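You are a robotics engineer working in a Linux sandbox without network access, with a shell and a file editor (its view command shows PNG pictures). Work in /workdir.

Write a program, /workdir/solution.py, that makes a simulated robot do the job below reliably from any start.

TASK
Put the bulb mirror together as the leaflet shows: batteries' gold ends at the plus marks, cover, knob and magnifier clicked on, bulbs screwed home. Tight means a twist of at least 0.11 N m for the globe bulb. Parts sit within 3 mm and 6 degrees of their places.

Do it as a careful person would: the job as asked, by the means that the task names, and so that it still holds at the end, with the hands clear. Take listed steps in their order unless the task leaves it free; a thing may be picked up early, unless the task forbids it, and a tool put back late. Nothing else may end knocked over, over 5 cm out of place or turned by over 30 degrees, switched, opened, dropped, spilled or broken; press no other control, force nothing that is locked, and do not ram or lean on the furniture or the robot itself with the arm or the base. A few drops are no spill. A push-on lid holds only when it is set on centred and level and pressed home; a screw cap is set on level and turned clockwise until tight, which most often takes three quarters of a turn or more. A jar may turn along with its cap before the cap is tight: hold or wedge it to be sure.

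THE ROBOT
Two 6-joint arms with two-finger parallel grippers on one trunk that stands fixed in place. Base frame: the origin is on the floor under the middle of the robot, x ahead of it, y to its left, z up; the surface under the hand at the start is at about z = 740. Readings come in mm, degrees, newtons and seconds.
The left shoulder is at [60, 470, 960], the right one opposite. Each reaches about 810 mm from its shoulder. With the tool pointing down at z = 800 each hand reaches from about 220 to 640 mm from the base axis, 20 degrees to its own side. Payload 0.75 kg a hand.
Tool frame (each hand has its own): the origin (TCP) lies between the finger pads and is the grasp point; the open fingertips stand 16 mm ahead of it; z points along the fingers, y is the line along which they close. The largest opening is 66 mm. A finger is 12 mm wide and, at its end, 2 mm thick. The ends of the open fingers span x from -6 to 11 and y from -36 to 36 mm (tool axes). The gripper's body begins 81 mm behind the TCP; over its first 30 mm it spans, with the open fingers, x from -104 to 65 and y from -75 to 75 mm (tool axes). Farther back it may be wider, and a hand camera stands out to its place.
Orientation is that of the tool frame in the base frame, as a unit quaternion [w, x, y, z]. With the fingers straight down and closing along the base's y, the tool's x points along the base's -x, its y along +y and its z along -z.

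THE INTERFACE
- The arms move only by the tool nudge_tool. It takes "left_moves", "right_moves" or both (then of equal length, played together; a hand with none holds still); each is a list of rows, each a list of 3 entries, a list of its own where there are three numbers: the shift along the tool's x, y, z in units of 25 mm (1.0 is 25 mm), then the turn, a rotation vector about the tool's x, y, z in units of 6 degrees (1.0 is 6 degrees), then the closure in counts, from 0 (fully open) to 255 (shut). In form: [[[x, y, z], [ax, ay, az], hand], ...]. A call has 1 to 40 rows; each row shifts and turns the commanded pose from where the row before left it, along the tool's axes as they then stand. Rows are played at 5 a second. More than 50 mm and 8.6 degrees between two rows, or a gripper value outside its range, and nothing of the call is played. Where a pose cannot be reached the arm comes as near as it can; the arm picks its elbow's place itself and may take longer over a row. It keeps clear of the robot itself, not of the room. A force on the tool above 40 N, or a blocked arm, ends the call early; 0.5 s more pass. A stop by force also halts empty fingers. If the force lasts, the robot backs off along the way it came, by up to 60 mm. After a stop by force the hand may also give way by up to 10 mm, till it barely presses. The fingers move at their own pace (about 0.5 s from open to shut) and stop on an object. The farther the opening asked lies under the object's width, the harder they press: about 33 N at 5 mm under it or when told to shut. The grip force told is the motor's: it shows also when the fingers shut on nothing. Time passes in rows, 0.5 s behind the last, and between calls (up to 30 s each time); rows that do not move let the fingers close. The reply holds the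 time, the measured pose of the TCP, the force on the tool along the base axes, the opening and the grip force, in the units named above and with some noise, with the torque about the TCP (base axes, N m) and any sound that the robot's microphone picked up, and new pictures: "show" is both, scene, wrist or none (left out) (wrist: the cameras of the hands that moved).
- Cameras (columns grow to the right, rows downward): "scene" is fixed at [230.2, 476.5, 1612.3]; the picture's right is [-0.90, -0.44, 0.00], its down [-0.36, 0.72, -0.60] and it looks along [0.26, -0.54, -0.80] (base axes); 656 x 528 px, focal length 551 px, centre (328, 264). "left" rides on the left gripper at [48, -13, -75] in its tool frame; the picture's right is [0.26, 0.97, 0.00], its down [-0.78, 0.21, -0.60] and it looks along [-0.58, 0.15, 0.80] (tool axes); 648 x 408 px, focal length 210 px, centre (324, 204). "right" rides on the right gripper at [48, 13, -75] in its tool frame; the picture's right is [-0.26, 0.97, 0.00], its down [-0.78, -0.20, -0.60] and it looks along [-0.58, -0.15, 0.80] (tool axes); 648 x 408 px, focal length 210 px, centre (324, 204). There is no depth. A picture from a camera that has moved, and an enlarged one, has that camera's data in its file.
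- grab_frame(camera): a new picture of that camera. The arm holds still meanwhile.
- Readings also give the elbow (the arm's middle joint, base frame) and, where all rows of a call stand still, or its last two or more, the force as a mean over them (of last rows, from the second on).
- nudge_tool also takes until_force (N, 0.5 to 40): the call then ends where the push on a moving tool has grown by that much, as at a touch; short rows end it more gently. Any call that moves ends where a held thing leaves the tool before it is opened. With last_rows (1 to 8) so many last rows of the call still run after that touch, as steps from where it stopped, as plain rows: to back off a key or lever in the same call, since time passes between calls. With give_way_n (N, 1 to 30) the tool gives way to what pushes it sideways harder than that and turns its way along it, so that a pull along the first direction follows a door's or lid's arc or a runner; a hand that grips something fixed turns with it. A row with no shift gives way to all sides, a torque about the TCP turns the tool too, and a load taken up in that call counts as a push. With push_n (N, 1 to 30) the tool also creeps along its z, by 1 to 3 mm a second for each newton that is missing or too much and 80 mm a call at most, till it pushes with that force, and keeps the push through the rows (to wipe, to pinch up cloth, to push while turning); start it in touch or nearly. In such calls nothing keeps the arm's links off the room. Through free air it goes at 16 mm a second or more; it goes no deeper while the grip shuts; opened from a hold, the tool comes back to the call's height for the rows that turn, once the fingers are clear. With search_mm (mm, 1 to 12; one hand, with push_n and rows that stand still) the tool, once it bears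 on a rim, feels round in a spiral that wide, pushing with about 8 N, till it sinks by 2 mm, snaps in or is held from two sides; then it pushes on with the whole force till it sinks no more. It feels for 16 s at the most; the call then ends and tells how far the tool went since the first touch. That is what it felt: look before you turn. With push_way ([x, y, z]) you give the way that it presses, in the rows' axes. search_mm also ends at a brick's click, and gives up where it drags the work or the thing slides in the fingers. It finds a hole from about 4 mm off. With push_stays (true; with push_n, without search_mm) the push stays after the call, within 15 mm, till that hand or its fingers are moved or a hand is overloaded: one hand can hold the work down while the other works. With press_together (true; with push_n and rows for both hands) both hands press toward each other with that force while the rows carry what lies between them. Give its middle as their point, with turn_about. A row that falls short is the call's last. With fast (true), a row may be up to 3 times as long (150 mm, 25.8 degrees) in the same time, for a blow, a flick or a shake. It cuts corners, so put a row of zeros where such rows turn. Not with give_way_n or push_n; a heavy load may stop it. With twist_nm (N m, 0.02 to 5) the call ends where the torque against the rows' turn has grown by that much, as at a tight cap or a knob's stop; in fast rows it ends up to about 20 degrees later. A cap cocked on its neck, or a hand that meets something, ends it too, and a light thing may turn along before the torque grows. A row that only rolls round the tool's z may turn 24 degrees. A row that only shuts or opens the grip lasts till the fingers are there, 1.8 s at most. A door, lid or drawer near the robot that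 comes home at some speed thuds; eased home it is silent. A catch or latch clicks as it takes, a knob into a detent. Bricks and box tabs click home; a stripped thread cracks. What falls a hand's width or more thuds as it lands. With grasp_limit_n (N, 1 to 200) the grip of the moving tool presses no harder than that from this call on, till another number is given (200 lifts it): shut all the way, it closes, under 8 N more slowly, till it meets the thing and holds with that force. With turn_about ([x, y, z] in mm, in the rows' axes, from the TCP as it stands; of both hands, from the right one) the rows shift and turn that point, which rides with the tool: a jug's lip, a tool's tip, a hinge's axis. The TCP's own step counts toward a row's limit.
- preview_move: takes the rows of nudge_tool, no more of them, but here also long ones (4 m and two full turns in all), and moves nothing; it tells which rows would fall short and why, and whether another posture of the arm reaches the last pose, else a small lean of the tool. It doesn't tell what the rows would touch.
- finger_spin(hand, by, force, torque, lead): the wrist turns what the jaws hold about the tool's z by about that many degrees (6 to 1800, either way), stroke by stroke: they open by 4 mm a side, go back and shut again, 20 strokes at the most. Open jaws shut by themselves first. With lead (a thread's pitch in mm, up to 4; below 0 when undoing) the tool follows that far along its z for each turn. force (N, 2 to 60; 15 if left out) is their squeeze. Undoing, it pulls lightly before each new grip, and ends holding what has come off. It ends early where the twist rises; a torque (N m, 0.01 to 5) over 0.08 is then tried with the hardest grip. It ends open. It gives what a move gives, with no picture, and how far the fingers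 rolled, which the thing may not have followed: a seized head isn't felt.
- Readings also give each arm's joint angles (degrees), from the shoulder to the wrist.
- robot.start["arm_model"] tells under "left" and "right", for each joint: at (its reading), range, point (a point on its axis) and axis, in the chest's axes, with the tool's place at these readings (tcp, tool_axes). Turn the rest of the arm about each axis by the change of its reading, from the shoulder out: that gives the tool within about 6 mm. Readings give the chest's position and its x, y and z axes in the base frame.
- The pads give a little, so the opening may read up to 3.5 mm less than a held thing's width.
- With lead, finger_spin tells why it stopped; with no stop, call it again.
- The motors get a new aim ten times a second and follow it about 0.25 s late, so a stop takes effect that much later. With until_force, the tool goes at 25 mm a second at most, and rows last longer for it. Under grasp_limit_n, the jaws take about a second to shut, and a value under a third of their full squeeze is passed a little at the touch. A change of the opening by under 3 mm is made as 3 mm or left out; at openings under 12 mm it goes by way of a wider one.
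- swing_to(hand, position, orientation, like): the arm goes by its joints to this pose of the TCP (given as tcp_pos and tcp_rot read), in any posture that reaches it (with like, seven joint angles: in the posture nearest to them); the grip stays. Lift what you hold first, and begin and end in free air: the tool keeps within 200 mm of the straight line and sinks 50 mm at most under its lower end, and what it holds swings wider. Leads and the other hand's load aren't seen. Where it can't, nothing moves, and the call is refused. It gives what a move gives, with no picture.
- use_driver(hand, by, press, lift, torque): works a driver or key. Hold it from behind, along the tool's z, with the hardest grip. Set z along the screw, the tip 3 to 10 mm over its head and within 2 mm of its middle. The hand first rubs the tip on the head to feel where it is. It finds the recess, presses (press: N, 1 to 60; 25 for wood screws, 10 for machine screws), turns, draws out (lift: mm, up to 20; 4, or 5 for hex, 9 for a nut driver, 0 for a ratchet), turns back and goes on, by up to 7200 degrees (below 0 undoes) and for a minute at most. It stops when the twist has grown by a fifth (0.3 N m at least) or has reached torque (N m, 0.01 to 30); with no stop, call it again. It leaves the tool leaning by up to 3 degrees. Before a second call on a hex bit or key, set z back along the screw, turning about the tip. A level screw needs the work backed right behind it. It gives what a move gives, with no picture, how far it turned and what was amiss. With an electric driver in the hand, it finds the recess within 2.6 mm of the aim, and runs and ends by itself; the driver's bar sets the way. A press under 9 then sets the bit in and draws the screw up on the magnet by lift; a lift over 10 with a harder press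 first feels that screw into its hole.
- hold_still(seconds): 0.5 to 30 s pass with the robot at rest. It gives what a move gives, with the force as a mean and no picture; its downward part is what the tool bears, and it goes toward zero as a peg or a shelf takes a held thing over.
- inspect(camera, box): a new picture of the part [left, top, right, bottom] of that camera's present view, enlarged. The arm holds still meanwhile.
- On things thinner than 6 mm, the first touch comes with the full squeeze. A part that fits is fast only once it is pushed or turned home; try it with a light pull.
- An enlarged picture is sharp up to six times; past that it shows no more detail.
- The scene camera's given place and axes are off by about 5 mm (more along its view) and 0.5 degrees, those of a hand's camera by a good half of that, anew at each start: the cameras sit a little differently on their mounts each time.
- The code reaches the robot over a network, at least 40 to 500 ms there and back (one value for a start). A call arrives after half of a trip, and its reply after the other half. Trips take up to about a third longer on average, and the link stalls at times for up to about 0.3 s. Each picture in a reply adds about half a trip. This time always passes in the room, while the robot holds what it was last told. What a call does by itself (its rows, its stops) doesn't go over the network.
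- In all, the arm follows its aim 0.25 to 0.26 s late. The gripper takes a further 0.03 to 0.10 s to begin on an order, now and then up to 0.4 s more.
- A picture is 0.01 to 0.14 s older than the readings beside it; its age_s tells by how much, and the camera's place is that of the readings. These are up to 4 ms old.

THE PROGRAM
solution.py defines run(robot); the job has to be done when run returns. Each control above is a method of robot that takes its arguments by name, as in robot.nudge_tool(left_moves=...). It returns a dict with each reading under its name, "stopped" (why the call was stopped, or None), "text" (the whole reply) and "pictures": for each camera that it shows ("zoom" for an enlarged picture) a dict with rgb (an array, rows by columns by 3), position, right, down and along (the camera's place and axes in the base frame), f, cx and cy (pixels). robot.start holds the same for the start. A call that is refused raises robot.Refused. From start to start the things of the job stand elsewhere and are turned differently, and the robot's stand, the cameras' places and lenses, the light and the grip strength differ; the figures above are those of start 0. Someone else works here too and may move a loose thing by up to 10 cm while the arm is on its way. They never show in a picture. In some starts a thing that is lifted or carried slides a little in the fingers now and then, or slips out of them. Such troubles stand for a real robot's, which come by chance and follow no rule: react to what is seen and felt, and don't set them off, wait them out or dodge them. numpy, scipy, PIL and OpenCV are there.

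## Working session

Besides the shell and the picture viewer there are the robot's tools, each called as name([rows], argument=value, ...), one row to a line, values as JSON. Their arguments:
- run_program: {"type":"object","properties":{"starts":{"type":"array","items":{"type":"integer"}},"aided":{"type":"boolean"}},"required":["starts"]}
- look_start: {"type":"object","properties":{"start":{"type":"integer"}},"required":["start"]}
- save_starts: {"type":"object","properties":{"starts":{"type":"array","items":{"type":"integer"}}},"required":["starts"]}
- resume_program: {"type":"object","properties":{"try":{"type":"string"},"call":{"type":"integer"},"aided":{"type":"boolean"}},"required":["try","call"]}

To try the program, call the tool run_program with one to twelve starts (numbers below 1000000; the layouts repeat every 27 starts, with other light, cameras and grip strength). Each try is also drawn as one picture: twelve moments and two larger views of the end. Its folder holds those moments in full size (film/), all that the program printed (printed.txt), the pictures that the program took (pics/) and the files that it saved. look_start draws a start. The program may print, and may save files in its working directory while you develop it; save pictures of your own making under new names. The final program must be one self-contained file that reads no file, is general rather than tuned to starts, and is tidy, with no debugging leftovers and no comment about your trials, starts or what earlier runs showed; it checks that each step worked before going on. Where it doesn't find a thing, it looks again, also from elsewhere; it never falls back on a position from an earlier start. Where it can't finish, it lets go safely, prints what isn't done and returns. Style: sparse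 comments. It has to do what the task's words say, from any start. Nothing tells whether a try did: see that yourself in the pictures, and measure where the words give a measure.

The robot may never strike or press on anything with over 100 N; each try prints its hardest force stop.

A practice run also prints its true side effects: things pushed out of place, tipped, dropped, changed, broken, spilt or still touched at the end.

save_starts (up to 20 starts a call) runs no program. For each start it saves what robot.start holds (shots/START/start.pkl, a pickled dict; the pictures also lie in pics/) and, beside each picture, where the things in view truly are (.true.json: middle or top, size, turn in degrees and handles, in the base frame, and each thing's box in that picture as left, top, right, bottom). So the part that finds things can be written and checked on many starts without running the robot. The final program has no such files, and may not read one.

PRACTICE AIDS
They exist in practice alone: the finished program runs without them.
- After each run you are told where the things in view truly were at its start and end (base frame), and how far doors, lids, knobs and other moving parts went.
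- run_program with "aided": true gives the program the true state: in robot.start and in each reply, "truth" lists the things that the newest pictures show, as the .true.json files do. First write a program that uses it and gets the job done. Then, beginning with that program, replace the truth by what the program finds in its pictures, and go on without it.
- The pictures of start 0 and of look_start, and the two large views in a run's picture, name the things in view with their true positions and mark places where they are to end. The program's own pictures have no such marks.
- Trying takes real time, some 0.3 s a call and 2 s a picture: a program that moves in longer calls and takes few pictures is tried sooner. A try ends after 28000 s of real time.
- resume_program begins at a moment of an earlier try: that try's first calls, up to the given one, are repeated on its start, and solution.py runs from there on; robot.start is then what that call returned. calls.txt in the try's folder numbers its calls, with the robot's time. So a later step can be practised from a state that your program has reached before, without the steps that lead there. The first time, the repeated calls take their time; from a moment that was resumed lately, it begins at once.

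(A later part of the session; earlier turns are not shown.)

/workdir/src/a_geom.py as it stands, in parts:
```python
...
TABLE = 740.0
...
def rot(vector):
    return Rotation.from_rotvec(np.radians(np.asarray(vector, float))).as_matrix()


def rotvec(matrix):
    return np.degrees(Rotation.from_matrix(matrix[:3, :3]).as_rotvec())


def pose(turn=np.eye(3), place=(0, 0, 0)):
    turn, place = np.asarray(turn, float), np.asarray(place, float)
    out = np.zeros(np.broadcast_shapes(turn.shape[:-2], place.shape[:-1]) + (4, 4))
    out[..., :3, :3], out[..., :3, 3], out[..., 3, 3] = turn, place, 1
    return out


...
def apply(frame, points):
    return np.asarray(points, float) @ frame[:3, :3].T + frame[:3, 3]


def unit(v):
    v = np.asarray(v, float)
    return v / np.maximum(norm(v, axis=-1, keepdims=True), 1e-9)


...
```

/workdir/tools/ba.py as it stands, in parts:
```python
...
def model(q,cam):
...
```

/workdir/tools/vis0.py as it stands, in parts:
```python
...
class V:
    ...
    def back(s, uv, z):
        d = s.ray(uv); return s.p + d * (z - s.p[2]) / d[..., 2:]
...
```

run_program(starts=[0,24,15], aided=true)

```text
start 0: the program ran to its end; ended at 272 s after 68 calls; force stops 0; side effects: none; picture: runs/010_start0/film.png
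truly, at the start (base frame, mm): bulb mirror middle [525.0, -100.0, 762.0], turned -90.0 degrees; battery middle [347.0, 133.0, 747.0], turned -170.0 degrees; battery middle [491.0, 73.0, 747.0], turned 1.0 degrees; battery cover middle [437.0, 219.0, 756.0], turned 106.0 degrees; dimmer knob middle [386.0, -294.0, 748.0], turned -58.0 degrees; round magnifier middle [506.0, -521.0, 755.0], turned 7.0 degrees; globe bulb middle [526.0, 309.0, 762.0], turned 63.0 degrees; globe bulb middle [595.0, 297.0, 760.0], turned 105.0 degrees; globe bulb middle [587.0, 152.0, 775.0], turned -85.0 degrees; globe bulb middle [543.0, -378.0, 760.0], turned -85.0 degrees; globe bulb middle [521.0, -449.0, 760.0], turned -173.0 degrees; globe bulb middle [580.0, -515.0, 775.0], turned -85.0 degrees; battery tray middle [536.0, 213.0, 749.0], turned -85.0 degrees
truly, at the end (base frame, mm): bulb mirror middle [525.0, -100.0, 762.0], turned -90.0 degrees; battery middle [347.0, 133.0, 747.0], turned -170.0 degrees; battery middle [491.0, 73.0, 747.0], turned 1.0 degrees; battery cover middle [437.0, 219.0, 756.0], turned 106.0 degrees; dimmer knob middle [386.0, -294.0, 748.0], turned -58.0 degrees; round magnifier middle [506.0, -521.0, 755.0], turned 7.0 degrees; globe bulb middle [526.0, 309.0, 762.0], turned 63.0 degrees; globe bulb middle [595.0, 297.0, 760.0], turned 105.0 degrees; globe bulb middle [587.0, 152.0, 775.0], turned -85.0 degrees; globe bulb middle [543.0, -378.0, 760.0], turned -85.0 degrees; globe bulb middle [521.0, -449.0, 760.0], turned -173.0 degrees; globe bulb middle [580.0, -515.0, 775.0], turned -85.0 degrees; bulb tray middle [530.0, -454.0, 749.0], turned -85.0 degrees

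start 24: the program ran to its end; ended at 276 s after 71 calls; force stops 0; side effects: none; picture: runs/010_start24/film.png
truly, at the start (base frame, mm): bulb mirror middle [485.0, -101.0, 762.0], turned -92.0 degrees; battery middle [467.0, 353.0, 747.0], turned 146.0 degrees; battery middle [486.0, 154.0, 752.0], turned -87.0 degrees; battery cover middle [434.0, 196.0, 756.0], turned -87.0 degrees; dimmer knob middle [463.0, -381.0, 753.0], turned 81.0 degrees; round magnifier middle [460.0, -503.0, 755.0], turned 148.0 degrees; globe bulb middle [560.0, 288.0, 762.0], turned 64.0 degrees; globe bulb middle [574.0, 203.0, 775.0], turned -87.0 degrees; globe bulb middle [602.0, 118.0, 764.0], turned -86.0 degrees; globe bulb middle [571.0, -366.0, 765.0], turned -139.0 degrees; globe bulb middle [622.0, -453.0, 760.0], turned 36.0 degrees; globe bulb middle [568.0, -547.0, 761.0], turned -95.0 degrees; battery tray middle [529.0, 201.0, 749.0], turned -87.0 degrees
truly, at the end (base frame, mm): bulb mirror middle [485.0, -101.0, 762.0], turned -92.0 degrees; battery middle [467.0, 353.0, 747.0], turned 146.0 degrees; battery middle [486.0, 154.0, 752.0], turned -87.0 degrees; battery cover middle [434.0, 196.0, 756.0], turned -87.0 degrees; dimmer knob middle [463.0, -381.0, 753.0], turned 81.0 degrees; round magnifier middle [460.0, -503.0, 755.0], turned 148.0 degrees; globe bulb middle [560.0, 288.0, 762.0], turned 64.0 degrees; globe bulb middle [574.0, 203.0, 775.0], turned -87.0 degrees; globe bulb middle [602.0, 118.0, 764.0], turned -86.0 degrees; globe bulb middle [571.0, -366.0, 765.0], turned -139.0 degrees; globe bulb middle [622.0, -453.0, 760.0], turned 36.0 degrees; globe bulb middle [568.0, -547.0, 761.0], turned -95.0 degrees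; bulb tray middle [548.0, -454.0, 749.0], turned -82.0 degrees

start 15: the program ran to its end; ended at 247 s after 70 calls; force stops 0; side effects: none; picture: runs/010_start15/film.png
truly, at the start (base frame, mm): bulb mirror middle [525.0, -50.0, 762.0], turned -90.0 degrees; battery middle [508.0, 380.0, 747.0], turned 58.0 degrees; battery middle [530.0, 145.0, 752.0], turned 1.0 degrees; battery cover middle [475.0, 235.0, 756.0], turned -90.0 degrees; dimmer knob middle [432.0, -234.0, 748.0], turned -157.0 degrees; round magnifier middle [408.0, -426.0, 755.0], turned -105.0 degrees; globe bulb middle [659.0, 322.0, 761.0], turned -140.0 degrees; globe bulb middle [587.0, 250.0, 760.0], turned -118.0 degrees; globe bulb middle [568.0, 186.0, 760.0], turned -63.0 degrees; globe bulb middle [525.0, -296.0, 758.0], turned 132.0 degrees; globe bulb middle [560.0, -428.0, 760.0], turned 0.0 degrees; globe bulb middle [503.0, -477.0, 775.0], turned -105.0 degrees; battery tray middle [570.0, 234.0, 749.0], turned -90.0 degrees; bulb tray middle [476.0, -402.0, 749.0], turned -105.0 degrees
truly, at the end (base frame, mm): bulb mirror middle [525.0, -50.0, 762.0], turned -90.0 degrees; battery middle [508.0, 380.0, 747.0], turned 58.0 degrees; battery middle [530.0, 145.0, 752.0], turned 1.0 degrees; battery cover middle [475.0, 235.0, 756.0], turned -90.0 degrees; dimmer knob middle [432.0, -234.0, 748.0], turned -157.0 degrees; round magnifier middle [408.0, -426.0, 755.0], turned -105.0 degrees; globe bulb middle [659.0, 322.0, 761.0], turned -140.0 degrees; globe bulb middle [587.0, 250.0, 760.0], turned -118.0 degrees; globe bulb middle [568.0, 186.0, 760.0], turned -63.0 degrees; globe bulb middle [525.0, -296.0, 758.0], turned 132.0 degrees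; globe bulb middle [560.0, -428.0, 760.0], turned 0.0 degrees; globe bulb middle [503.0, -477.0, 775.0], turned -105.0 degrees; bulb tray middle [476.0, -402.0, 749.0], turned -105.0 degrees
```

```bash
cd /workdir; cat > /tmp/g.py <<'EOF'
import pickle,numpy as np,cv2,json
np.set_printoptions(precision=2,suppress=True,linewidth=200)
out={}; tabs=[]
for i in range(27):
    d=pickle.load(open(f'shots/{i}/start.pkl','rb'))
    for cam in ('scene','left','right'):
        c=d['pictures'][cam]; T=json.load(open(f'shots/{i}/pics/000_{cam}.true.json'))['things']
        im=c['rgb'].astype(float)+4
        X,Y=np.meshgrid(np.arange(350,760,6.),np.arange(-650,380,6.)); P=np.stack([X,Y,X*0+740],-1).reshape(-1,3)-c['position']
        z=P@c['along']; u=(c['cx']+c['f']*(P@c['right'])/z).astype(int); v=(c['cy']+c['f']*(P@c['down'])/z).astype(int)
        ok=(z>0)&(u>=0)&(v>=0)&(u<im.shape[1])&(v<im.shape[0]); px=im[v[ok],u[ok]]
        a=np.log(px[:,0]/px[:,1]); g=(px[:,1]>95)&(px[:,1]<225)&(a>-.3)&(a<.06)
        tab=np.median(px[g],0); tabs.append([np.log(tab[0]/tab[1]),np.log(tab[2]/tab[1]),tab[1]])
        if cam!='scene': continue
        L=np.log(im/tab)
        def add(n,p):
            q=np.array(p)-c['position']; z=q@c['along']; u=c['cx']+c['f']*(q@c['right'])/z; v=c['cy']+c['f']*(q@c['down'])/z
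            if 1<u<655 and 1<v<527:
                l=L[int(v),int(u)]
                if l[1]<-.3 and abs(l[0]-l[1]-.1)<.08 and abs(l[2]-l[1])<.1 and n!='magn': return
                out.setdefault(n,[]).append([l[0]-l[1],l[2]-l[1],l[1]])
        for t in T:
            n=t['name'].split()[-1][:4]; C=np.array(t['centre']); y=np.radians(t['yaw']); e=np.array([np.cos(y),np.sin(y),0]); f=np.array([-e[1],e[0],0])
            if n=='batt': add('navy',C-10*e); add('gold',C+17*e)
            elif n=='mirr': add('white',C+110*e-80*f+[0,0,4]); add('white',C-120*e-90*f+[0,0,4])
            elif n=='tray': add('tray',C+50*e-40*f)
            elif n=='cove': add(n,C+[0,0,9])
            elif n in('knob','magn'): add(n,C+[0,0,7])
            else: add(n,C+[0,0,4+7*(t['tilt']<5)])
print('table',np.percentile(tabs,[0,10,50,90,100],axis=0).T)
for n,v in out.items(): print(n,len(v),*np.percentile(v,[3,15,50,85,97],axis=0).T)
EOF
python3 /tmp/g.py
python3 - <<'EOF'
import pickle,numpy as np,cv2
ims=[]
for s in (24,15):
    m,rec=pickle.load(open(f'/workdir/runs/010_start{s}/cal.pkl','rb'))
    p=[r['pic']['rgb'] for r in rec if r['pic'] is not None]
    ims+=[p[i] for i in (0,3,9,25,30,40)]
cv2.imwrite('/tmp/a.png',cv2.resize(np.vstack([np.hstack(ims[i:i+4]) for i in (0,4,8)]),None,fx=.75,fy=.75,interpolation=3)[...,::-1])
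EOF
```

```text
table [[ -0.13  -0.09  -0.05  -0.03   0.04]
 [ -0.08  -0.06  -0.03   0.     0.02]
 [135.   159.   170.   185.   202.  ]]
white 47 [0.01 0.05 0.07 0.09 0.11] [-0.03 -0.02  0.    0.02  0.04] [0.23 0.3  0.4  0.44 0.46]
navy 49 [-0.31 -0.22 -0.12 -0.01  0.02] [-0.01  0.03  0.3   0.39  0.42] [-1.23 -1.02 -0.71 -0.28 -0.09]
gold 50 [-0.25 -0.    0.12  0.27  0.32] [-1.27 -0.82 -0.23 -0.03  0.01] [-1.05 -0.78 -0.31 -0.09  0.27]
cove 27 [0.2  0.23 0.32 0.37 0.39] [-0.15 -0.14 -0.13 -0.1  -0.1 ] [-0.18 -0.    0.1   0.21  0.23]
magn 27 [0.03 0.05 0.06 0.07 0.12] [-0.04 -0.    0.01  0.02  0.02] [-0.97 -0.45 -0.02  0.06  0.11]
bulb 156 [-0.04  0.05  0.09  0.12  0.13] [-0.15 -0.12 -0.07 -0.02  0.01] [-0.76  0.16  0.37  0.43  0.46]
tray 37 [-0.42 -0.38 -0.36 -0.16  0.07] [-0.07 -0.01  0.    0.01  0.02] [-0.46 -0.26 -0.18 -0.12 -0.04]
knob 24 [-0.02  0.13  0.38  0.43  0.46] [-0.33 -0.3  -0.26 -0.17 -0.04] [-0.93 -0.56 -0.18  0.01  0.22]
leaf 1 [0.1 0.1 0.1 0.1 0.1] [-0.04 -0.04 -0.04 -0.04 -0.04] [0.45 0.45 0.45 0.45 0.45]
```

View /tmp/a.png

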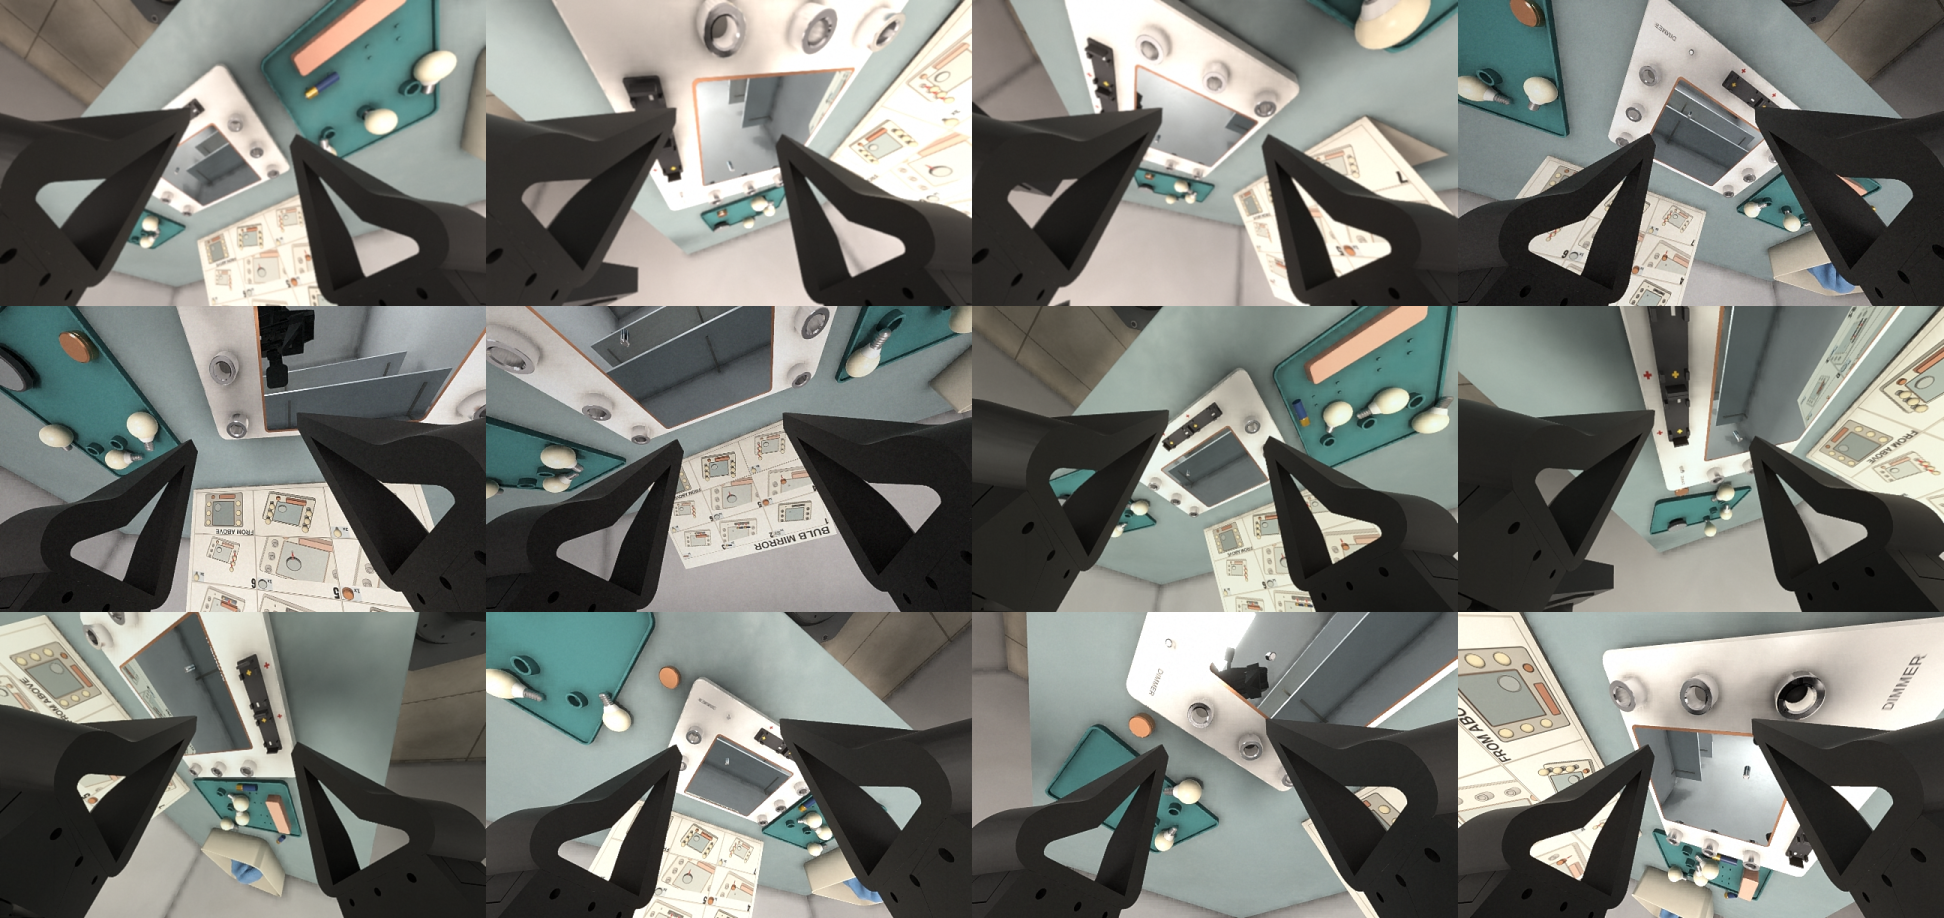

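```bash
cd /workdir; cat > src/b_view.py <<'EOF'


# ---------------------------------------------------------------- pictures and edge fitting

def ramp(x, low, high):
    return np.clip((x - low) / (high - low), 0, 1)


class View:
    """A picture with its camera. Colours are told apart against the table's colour."""

    def __init__(self, picture, frame=None, balance=(1, 1, 1)):
        self.frame = self.given(picture) if frame is None else frame
        self.f = picture["f"]
        self.centre = np.array([picture["cx"], picture["cy"]]) - 0.5
        self.raw = picture["rgb"]
        self.height, self.width = self.raw.shape[:2]
        self.image = cv2.GaussianBlur(self.raw.astype("f4"), (0, 0), 0.8)
        self.free = np.ones(self.raw.shape[:2], "f4")
        self.balance = np.array(balance, "f4")

    @staticmethod
    def given(picture):
        u, _, v = np.linalg.svd(np.column_stack([picture[k] for k in ("right", "down", "along")]))
        return pose(u @ v, picture["position"])

    @property
    def eye(self):
        return self.frame[:3, 3]

    def depth(self, points):
        return (points - self.eye) @ self.frame[:3, 2]

    def project(self, points):
        local = (points - self.eye) @ self.frame[:3, :3]
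        return self.centre + self.f * local[..., :2] / np.maximum(local[..., 2:], 1.0)

    def ray(self, pixels):
        flat = (np.asarray(pixels, float) - self.centre) / self.f
        return np.concatenate([flat, np.ones_like(flat[..., :1])], -1) @ self.frame[:3, :3].T

    def on_plane(self, pixels, z):
        ray = self.ray(pixels)
        return self.eye + ray * (z - self.eye[2]) / np.minimum(ray[..., 2:], -1e-3)

    @staticmethod
    def read(layer, pixels):
        flat = np.clip(pixels, -9, 9000).astype("f4").reshape(-1, 2)
        padded = np.pad(flat, ((0, -len(flat) % 256 or 256), (0, 0))).reshape(-1, 256, 2)
        values = cv2.remap(layer, padded, None, cv2.INTER_LINEAR, borderValue=0)
        return values.reshape((-1,) + layer.shape[2:])[:len(flat)].reshape(pixels.shape[:-1] + layer.shape[2:])

    def sees(self, points):
        return self.read(self.free, self.project(points)) * (self.depth(points) > 15) > 0.99

    def hide(self, points, margin=2):
        """Leaves the outline of these points out of all fits."""
        points = points[self.depth(points) > 3]
        if len(points) > 2:
            hull = cv2.convexHull(np.clip(self.project(points), -2e4, 2e4).round().astype("i4"))
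            cv2.fillConvexPoly(self.free, hull, 0)
            cv2.polylines(self.free, [hull], True, 0, max(1, int(2 * margin)))

    def table_colour(self):
        x, y = np.meshgrid(np.arange(350, 760, 6.0), np.arange(-650, 380, 6.0))
        colours = self.read(self.image, self.project(pose(place=np.dstack([x, y, 0 * x + TABLE]))[..., :3, 3]))
        colours = colours.reshape(-1, 3) + 4
        red = np.log(colours[:, 0] / colours[:, 1])
        colours = colours[(colours[:, 1] > 95) & (colours[:, 1] < 225) & (red > -0.25) & (red < 0.07)]
        return np.median(colours / colours[:, 1:2], axis=0)

    def hues(self, colours):
        """Redness and blueness as log ratios to green, and brightness."""
        logs = np.log((colours + 4) / self.balance)
        return logs[..., 0] - logs[..., 1], logs[..., 2] - logs[..., 1], colours[..., 1]

    def likeness(self, kind, colours):
        red, blue, light = self.hues(colours)
        if kind == "copper":
            return ramp(red, 0.12, 0.22) * ramp(red - blue, 0.22, 0.38) * ramp(blue + red, -0.2, -0.08) * ramp(light, 25, 45)
        if kind == "white":
            return ramp(red, -0.03, 0.02) * ramp(red - blue, 0.26, 0.16) * ramp(light, 95, 135)
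        if kind == "cream":
            return ramp(red, -0.02, 0.03) * ramp(blue, -0.015, -0.05) * ramp(red, 0.26, 0.19) * ramp(light, 95, 135)
        if kind == "navy":
            return ramp(blue, 0.1, 0.22) * ramp(red, -0.5, -0.38)
        if kind == "gold":
            return ramp(blue + 0.6 * red, -0.17, -0.33) * ramp(red, 0.05, 0.13) * ramp(light, 30, 50)
        if kind == "teal":
            return ramp(red, -0.13, -0.25) * ramp(blue, 0.16, 0.08)
        if kind == "grey":
            return ramp(red, -0.03, 0.03) * ramp(red - blue, 0.3, 0.2)
        if kind == "table":
            return ramp(abs(red), 0.075, 0.045) * ramp(abs(blue), 0.07, 0.04) * ramp(light, 55, 80)
        if kind == "dark":
            return ramp(light, 105, 75) * ramp(red, -0.12, -0.04) * ramp(abs(blue), 0.25, 0.15)
        return np.ones_like(light)

    def layer(self, kind):
        return (self.likeness(kind, self.image) * self.free).astype("f4")


def outline(view, points, spacing):
    """Evenly spaced points on the outline of a convex body, each with the way the outline runs."""
    pixels = view.project(points)
    ring = cv2.convexHull(pixels.astype("f4"), clockwise=True, returnPoints=False)[:, 0]
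    a, b = ring, np.roll(ring, -1)
    lengths = norm(pixels[b] - pixels[a], axis=1) + 1e-6
    ends = np.cumsum(lengths)
    marks = np.linspace(0, ends[-1], int(np.clip(ends[-1] / spacing, 16, 160)), endpoint=False) + 1e-3
    k = np.minimum(np.searchsorted(ends, marks), len(ends) - 1)
    share = 1 - (ends[k] - marks) / lengths[k]
    way = points[b[k]] - points[a[k]]
    return points[a[k]] + way * share[:, None], unit(way)


def find_edges(view, points, ways, style, span):
    """Looks across each model edge for the picture's edge.

    style = (colour inside, colour outside, sign of the step in brightness going out).
    """
    inside, outside, sign = style
    pixels = view.project(points)
    along = unit(view.project(points + 0.05 * ways) - pixels)
    out = np.column_stack([-along[:, 1], along[:, 0]])
    steps = np.arange(-2 * span - 8, 2 * span + 9) / 2
    line = pixels[:, None] + out[:, None] * steps[:, None]
    colours = sum(view.read(view.image, line + k * along[:, None]) for k in (-1.2, 0, 1.2)) / 3
    free = view.read(view.free, line) > 0.99
    change = colours[:, 10:-6] - colours[:, 6:-10]
    contrast = sign * change @ [0.25, 0.3, 0.45] if sign else norm(change, axis=2) / 1.7
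    within, beyond = view.likeness(inside, colours), 1.0
    if outside == "other":
        beyond = 1 - 0.9 * np.minimum(within[:, 12:-4], within[:, 15:-1])
    elif outside:
        beyond = view.likeness(outside, colours)
        beyond = np.maximum(beyond[:, 12:-4], beyond[:, 15:-1])
    within = np.maximum.reduce([within[:, 1:-15], within[:, 3:-13], within[:, 5:-11]])
    peak = np.zeros_like(contrast, bool)
    peak[:, 1:-1] = (contrast[:, 1:-1] >= contrast[:, :-2]) & (contrast[:, 1:-1] > contrast[:, 2:])
    offsets = steps[8:-8]
    score = np.sqrt(np.clip(contrast - 4, 0, 50)) * within * beyond * (1 - 0.45 * (offsets / span) ** 2)
    score *= peak & free[:, 4:-12] & free[:, 12:-4]
    rows, k = np.arange(len(points)), np.clip(score.argmax(1), 1, len(offsets) - 2)
    a, b, c = contrast[rows, k - 1], contrast[rows, k], contrast[rows, k + 1]
    offset = offsets[k] + 0.5 * np.clip(0.5 * (c - a) / np.maximum(2 * b - a - c, 1e-6), -1, 1)
    seen = view.sees(points)
    return pixels + out * offset[:, None], out, seen & (score[rows, k] > 0.8), seen


class Fit:
    """The pose of a model that best lays its edges on those of one or more views.

    slack: how far the guess may be off, in degrees about and mm along the model's axes.
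    """

    def __init__(self, views, model, guess, slack, spans=(8, 5, 3, 2)):
        self.pose = guess
        prior = np.diag(1 / np.array(slack, float) ** 2)
        for span in spans:
            pairs = self._match(views, model, span)
            for _ in range(3):
                slopes, errors = self._errors(pairs)
                weights = 1 / (1 + (errors / (0.3 * span)) ** 2) ** 2
                step = inv(guess) @ self.pose
                self.firmness = 0.35 * (slopes.T * weights) @ slopes / (0.25 * span) ** 2 + prior
                pull = 0.35 * (slopes.T * weights) @ errors / (0.25 * span) ** 2
                move = np.linalg.solve(self.firmness, pull - prior @ np.r_[rotvec(step), step[:3, 3]])
                self.pose = self.pose @ pose(rot(move[:3]), move[3:])
        errors = self._errors(pairs)[1]
        self.hits = int((abs(errors) < 0.55 * spans[-1]).sum())
        self.share = self.hits / max(self.seen, 1)

    def _match(self, views, model, span):
        pairs, self.seen = [], 0
        for view in views:
            for points, ways, style in model(view, self.pose):
                if len(points):
                    found, out, good, seen = find_edges(view, points, ways, style, span)
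                    self.seen += int(seen.sum())
                    pairs.append((view, apply(inv(self.pose), points[good]), found[good], out[good]))
        return pairs

    def _errors(self, pairs):
        slopes, errors = [np.zeros((0, 6))], [np.zeros(0)]
        for view, local, found, out in pairs:
            points = apply(self.pose, local)
            pixels = view.project(points)
            tilt = -((pixels - view.centre) * out).sum(1, keepdims=True)
            push = np.hstack([view.f * out, tilt]) / view.depth(points)[:, None]
            push = push @ view.frame[:3, :3].T @ self.pose[:3, :3]
            slopes.append(np.hstack([np.radians(np.cross(local, push)), push]))
            errors.append(((found - pixels) * out).sum(1))
        return np.vstack(slopes), np.concatenate(errors)

    def doubt(self, point=(0, 0, 0)):
        """Spread in mm of a model point, along the model's axes."""
        slope = np.hstack([np.radians(np.cross(np.eye(3), point)).T, np.eye(3)])
        return np.sqrt(np.diag(slope @ inv(self.firmness) @ slope.T))
EOF
cat > tools/fing.py <<'EOF'
import pickle
exec(open('src/a_geom.py').read()); exec(open('src/b_view.py').read())
from scipy.optimize import least_squares
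np.set_printoptions(precision=2,suppress=True,linewidth=200)
def meas(r,h):
    q=r[h+'_tcp_rot']; return pose(Rotation.from_quat([*q[1:],q[0]]).as_matrix(),r[h+'_tcp_pos'])
data=[]; M={'left':[],'right':[]}
for i in range(27):
    d=pickle.load(open(f'shots/{i}/start.pkl','rb'))
    for h in M: M[h].append(inv(meas(d,h))@View.given(d['pictures'][h])); data.append((h,d['pictures'][h],d[h+'_width']))
for h in M:
    print(h,np.mean(M[h],0).round(4).tolist(),np.std([m[:3,3] for m in M[h]],0)); M[h]=np.mean(M[h],0)
views=[View(p,M[h]) for h,p,w in data]
def lines(g,w):
    P=[];Wy=[]
    A=np.array([g[0],g[1],16]);D=np.array([g[2],g[3],-10]);B=np.array([g[4],g[5],16]);C=np.array([g[6],g[7],-24])
    T0=np.array([g[0],g[5],g[8]]);T1=np.array([g[4],g[5],g[8]])
    for s in (1,-1):
        for a,b,n,u0,u1 in [(D,A,16,.0,.93),(T0,T1,5,.25,.75),(B,C,22,.06,1)]:
            u=np.linspace(u0,u1,n)[:,None]; p=(a+(b-a)*u+[0,w/2,0])*[1,s,1]; P.append(p); Wy.append(np.tile(unit(b-a)*[1,s,1]*s,(n,1)))
    return np.vstack(P),np.vstack(Wy)
g=np.array([6,2,12,15,-4,0,-14,0,16.]); X=np.zeros((54,6))
from scipy.sparse import lil_matrix
def mv(x,P): return P@rot(x[:3]).T+x[3:]
for span in (14,10,6,3,2):
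    C=[]
    for v,(h,p,w),x in zip(views,data,X):
        P,W=lines(g,w); C.append(find_edges(v,mv(x,P),W,('dark',None,1),span))
    def f(z):
        r=[]
        for k,(v,(h,p,w),(e,o,ok,seen)) in enumerate(zip(views,data,C)):
            x=z[9+6*k:15+6*k]; r.append(np.r_[((v.project(mv(x,lines(z[:9],w)[0]))-e)*o).sum(1)*ok,x[:3]/.3*.3,x[3:]/2*.3])
        return np.concatenate(r)
    n=len(C[0][0])+6; S=lil_matrix((54*n,9+324)); S[:,:9]=1
    for k in range(54): S[k*n:(k+1)*n,9+6*k:15+6*k]=1
    s=least_squares(f,np.r_[g,X.ravel()],loss='soft_l1',f_scale=span/5,jac_sparsity=S,max_nfev=25); g=s.x[:9]; X=s.x[9:].reshape(-1,6)
    print(span,g,np.median(abs(s.fun)),np.mean([c[2].mean() for c in C]),X.mean(0),X.std(0))
ims=[]
for k in (0,1):
    im=views[k].raw.copy()
    for u in views[k].project(mv(X[k],lines(g,66)[0])): cv2.circle(im,tuple((u*16).astype(int)),14,(255,0,255),-1,16,4)
    ims.append(im)
cv2.imwrite('/tmp/a.png',np.hstack(ims)[...,::-1])
EOF
time python3 tools/fing.py
```

```text
left [[0.256, -0.7758, -0.5767, 48.1069], [0.9667, 0.2051, 0.1532, -12.7049], [-0.0006, -0.5967, 0.8024, -74.3828], [0.0, 0.0, 0.0, 1.0]] [0.56 0.56 0.18]
right [[-0.2562, -0.7756, -0.5769, 48.2535], [0.9666, -0.2054, -0.1531, 12.7517], [0.0003, -0.5968, 0.8024, -74.9105], [0.0, 0.0, 0.0, 1.0]] [0.2  0.19 0.17]
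14 [10.81 -9.63 16.01  1.75 10.23 -5.28 -4.04 -1.81  1.02] 0.12311190896627178 0.9614556416881997 [0.02 0.04 0.01 0.06 0.01 0.31] [0.46 0.7  0.61 2.04 2.97 2.33]
10 [10.3  -7.31 14.75  7.61  6.84 -3.1  -8.61 -0.2   6.92] 0.20854748042446616 0.7919896640826872 [ 0.11  0.01  0.03 -0.04  0.04  0.59] [0.31 0.83 0.29 2.07 2.4  2.7 ]
6 [  9.24  -1.91  14.6    9.3    2.37  -1.77 -11.15   1.08  11.56] 0.16999287945903443 0.8847975882859606 [ 0.06 -0.    0.   -0.03  0.03 -0.38] [0.2  0.32 0.17 2.14 2.18 2.82]
3 [  7.5    3.7   12.96  14.52  -2.74   0.41 -17.03   4.23  17.46] 0.09041138990838704 0.9700689061154177 [ 0.06  0.01  0.01  0.02  0.04 -0.28] [0.14 0.15 0.16 2.3  1.98 3.  ]
2 [  7.67   2.9   13.14  13.51  -2.19   0.13 -16.36   4.    16.53] 0.07360861911559474 0.9916020671834626 [ 0.05  0.    0.    0.06  0.04 -0.13] [0.14 0.14 0.17 2.28 1.98 2.97]
real	0m20.556s
user	0m20.257s
sys	0m0.371s
```

View /tmp/a.png

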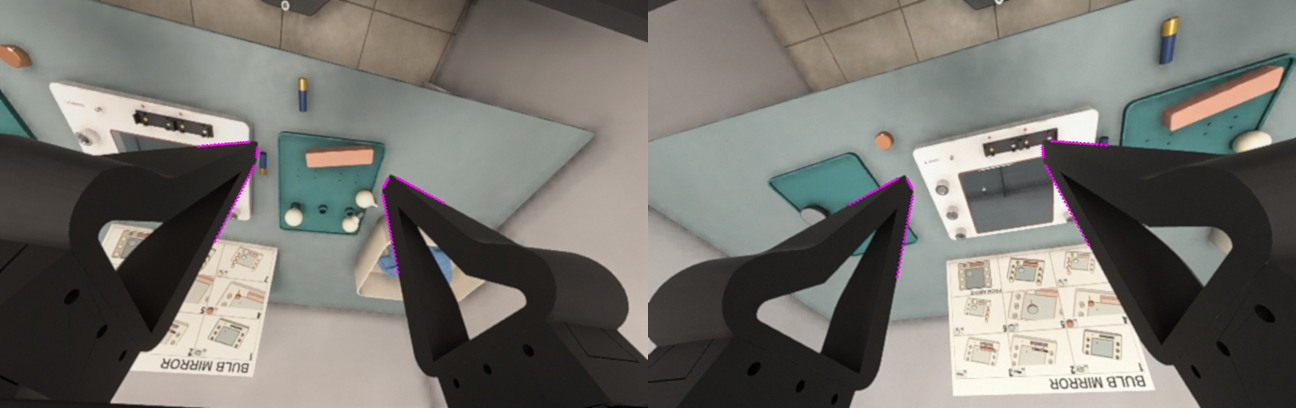

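```bash
cd /workdir; sed -i 's/(D,A,16,.0,.93)/(D,A,24,-.35,.93)/; s/(B,C,22,.06,1)/(B,C,34,.06,1.5)/; s/g=np.array(\[6,2,12,15,-4,0,-14,0,16.\])/g=np.array([7.67,2.9,13.14,13.51,-2.19,0.13,-16.36,4.,16.53])/; s/for span in (14,10,6,3,2)/for span in (10,6,3,2,2)/' tools/fing.py; python3 tools/fing.py | tail -2
cat > /tmp/g.py <<'EOF'
import sys; sys.path.insert(0,'tools')
from vis0 import *
import pickle
# bulb profile and others, measured from the enlarged scene pictures
P=pickle.load(open('/tmp/poses.pkl','rb'))
ims=[]
for f,box in [('runs/009_start10/pics/016_zoom.png',(230,160,450,370)),('runs/009_start22/pics/014_zoom.png',(500,90,656,300)),('runs/004_start7/pics/011_zoom.png',(270,30,430,200)),('runs/004_start7/pics/011_zoom.png',(90,110,180,210)),('runs/004_start7/pics/011_zoom.png',(200,300,360,450)),('runs/004_start7/pics/012_zoom.png',(20,360,130,470))]:
    v=V(f); im=v.rgb[box[1]:box[3],box[0]:box[2]]; k=600/max(im.shape[:2]); im=cv2.resize(im,None,fx=k,fy=k,interpolation=cv2.INTER_CUBIC)
    p=v.back([(box[0]+box[2])/2,(box[1]+box[3])/2],760); mm=np.linalg.norm(p-v.p)*(v.ray([(box[0]+box[2])/2,(box[1]+box[3])/2])@v.R[:,2])/np.linalg.norm(v.ray([(box[0]+box[2])/2,(box[1]+box[3])/2]))/v.f/k
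    print(f,'px/mm',1/mm,'elev',np.degrees(np.arcsin((v.p-p)[2]/np.linalg.norm(v.p-p))))
    c=np.zeros((600,600,3),'u1'); c[:im.shape[0],:im.shape[1]]=(255*(im/255)**.75).astype('u1'); ims.append(c)
cv2.imwrite('/tmp/b.png',np.vstack([np.hstack(ims[:3]),np.hstack(ims[3:])])[...,::-1])
EOF
python3 /tmp/g.py
```

```text
2 [  7.92   2.76  13.31  13.61  -2.03   0.06 -16.12   3.88  16.71] 0.06742453682074633 0.9628159905937684 [-0.09  0.05 -0.17  0.02 -0.25 -0.67] [1.27 0.97 1.08 2.19 1.93 3.84]
2 [  7.91   2.78  13.31  13.64  -2.01   0.05 -16.13   3.88  16.68] 0.06742261481224915 0.9632569077013523 [-0.09  0.05 -0.17  0.02 -0.25 -0.67] [1.28 0.96 1.1  2.2  1.93 3.84]
runs/009_start10/pics/016_zoom.png px/mm 9.59443150729266 elev 77.73888894478046
runs/009_start22/pics/014_zoom.png px/mm 9.930289396991483 elev 59.37711103032843
runs/004_start7/pics/011_zoom.png px/mm 6.55966422668704 elev 43.25655172155292
runs/004_start7/pics/011_zoom.png px/mm 11.500571042736135 elev 45.68082863964484
runs/004_start7/pics/011_zoom.png px/mm 8.230206813365921 elev 52.01809028667996
runs/004_start7/pics/012_zoom.png px/mm 11.824318691722917 elev 33.67650178197969
```

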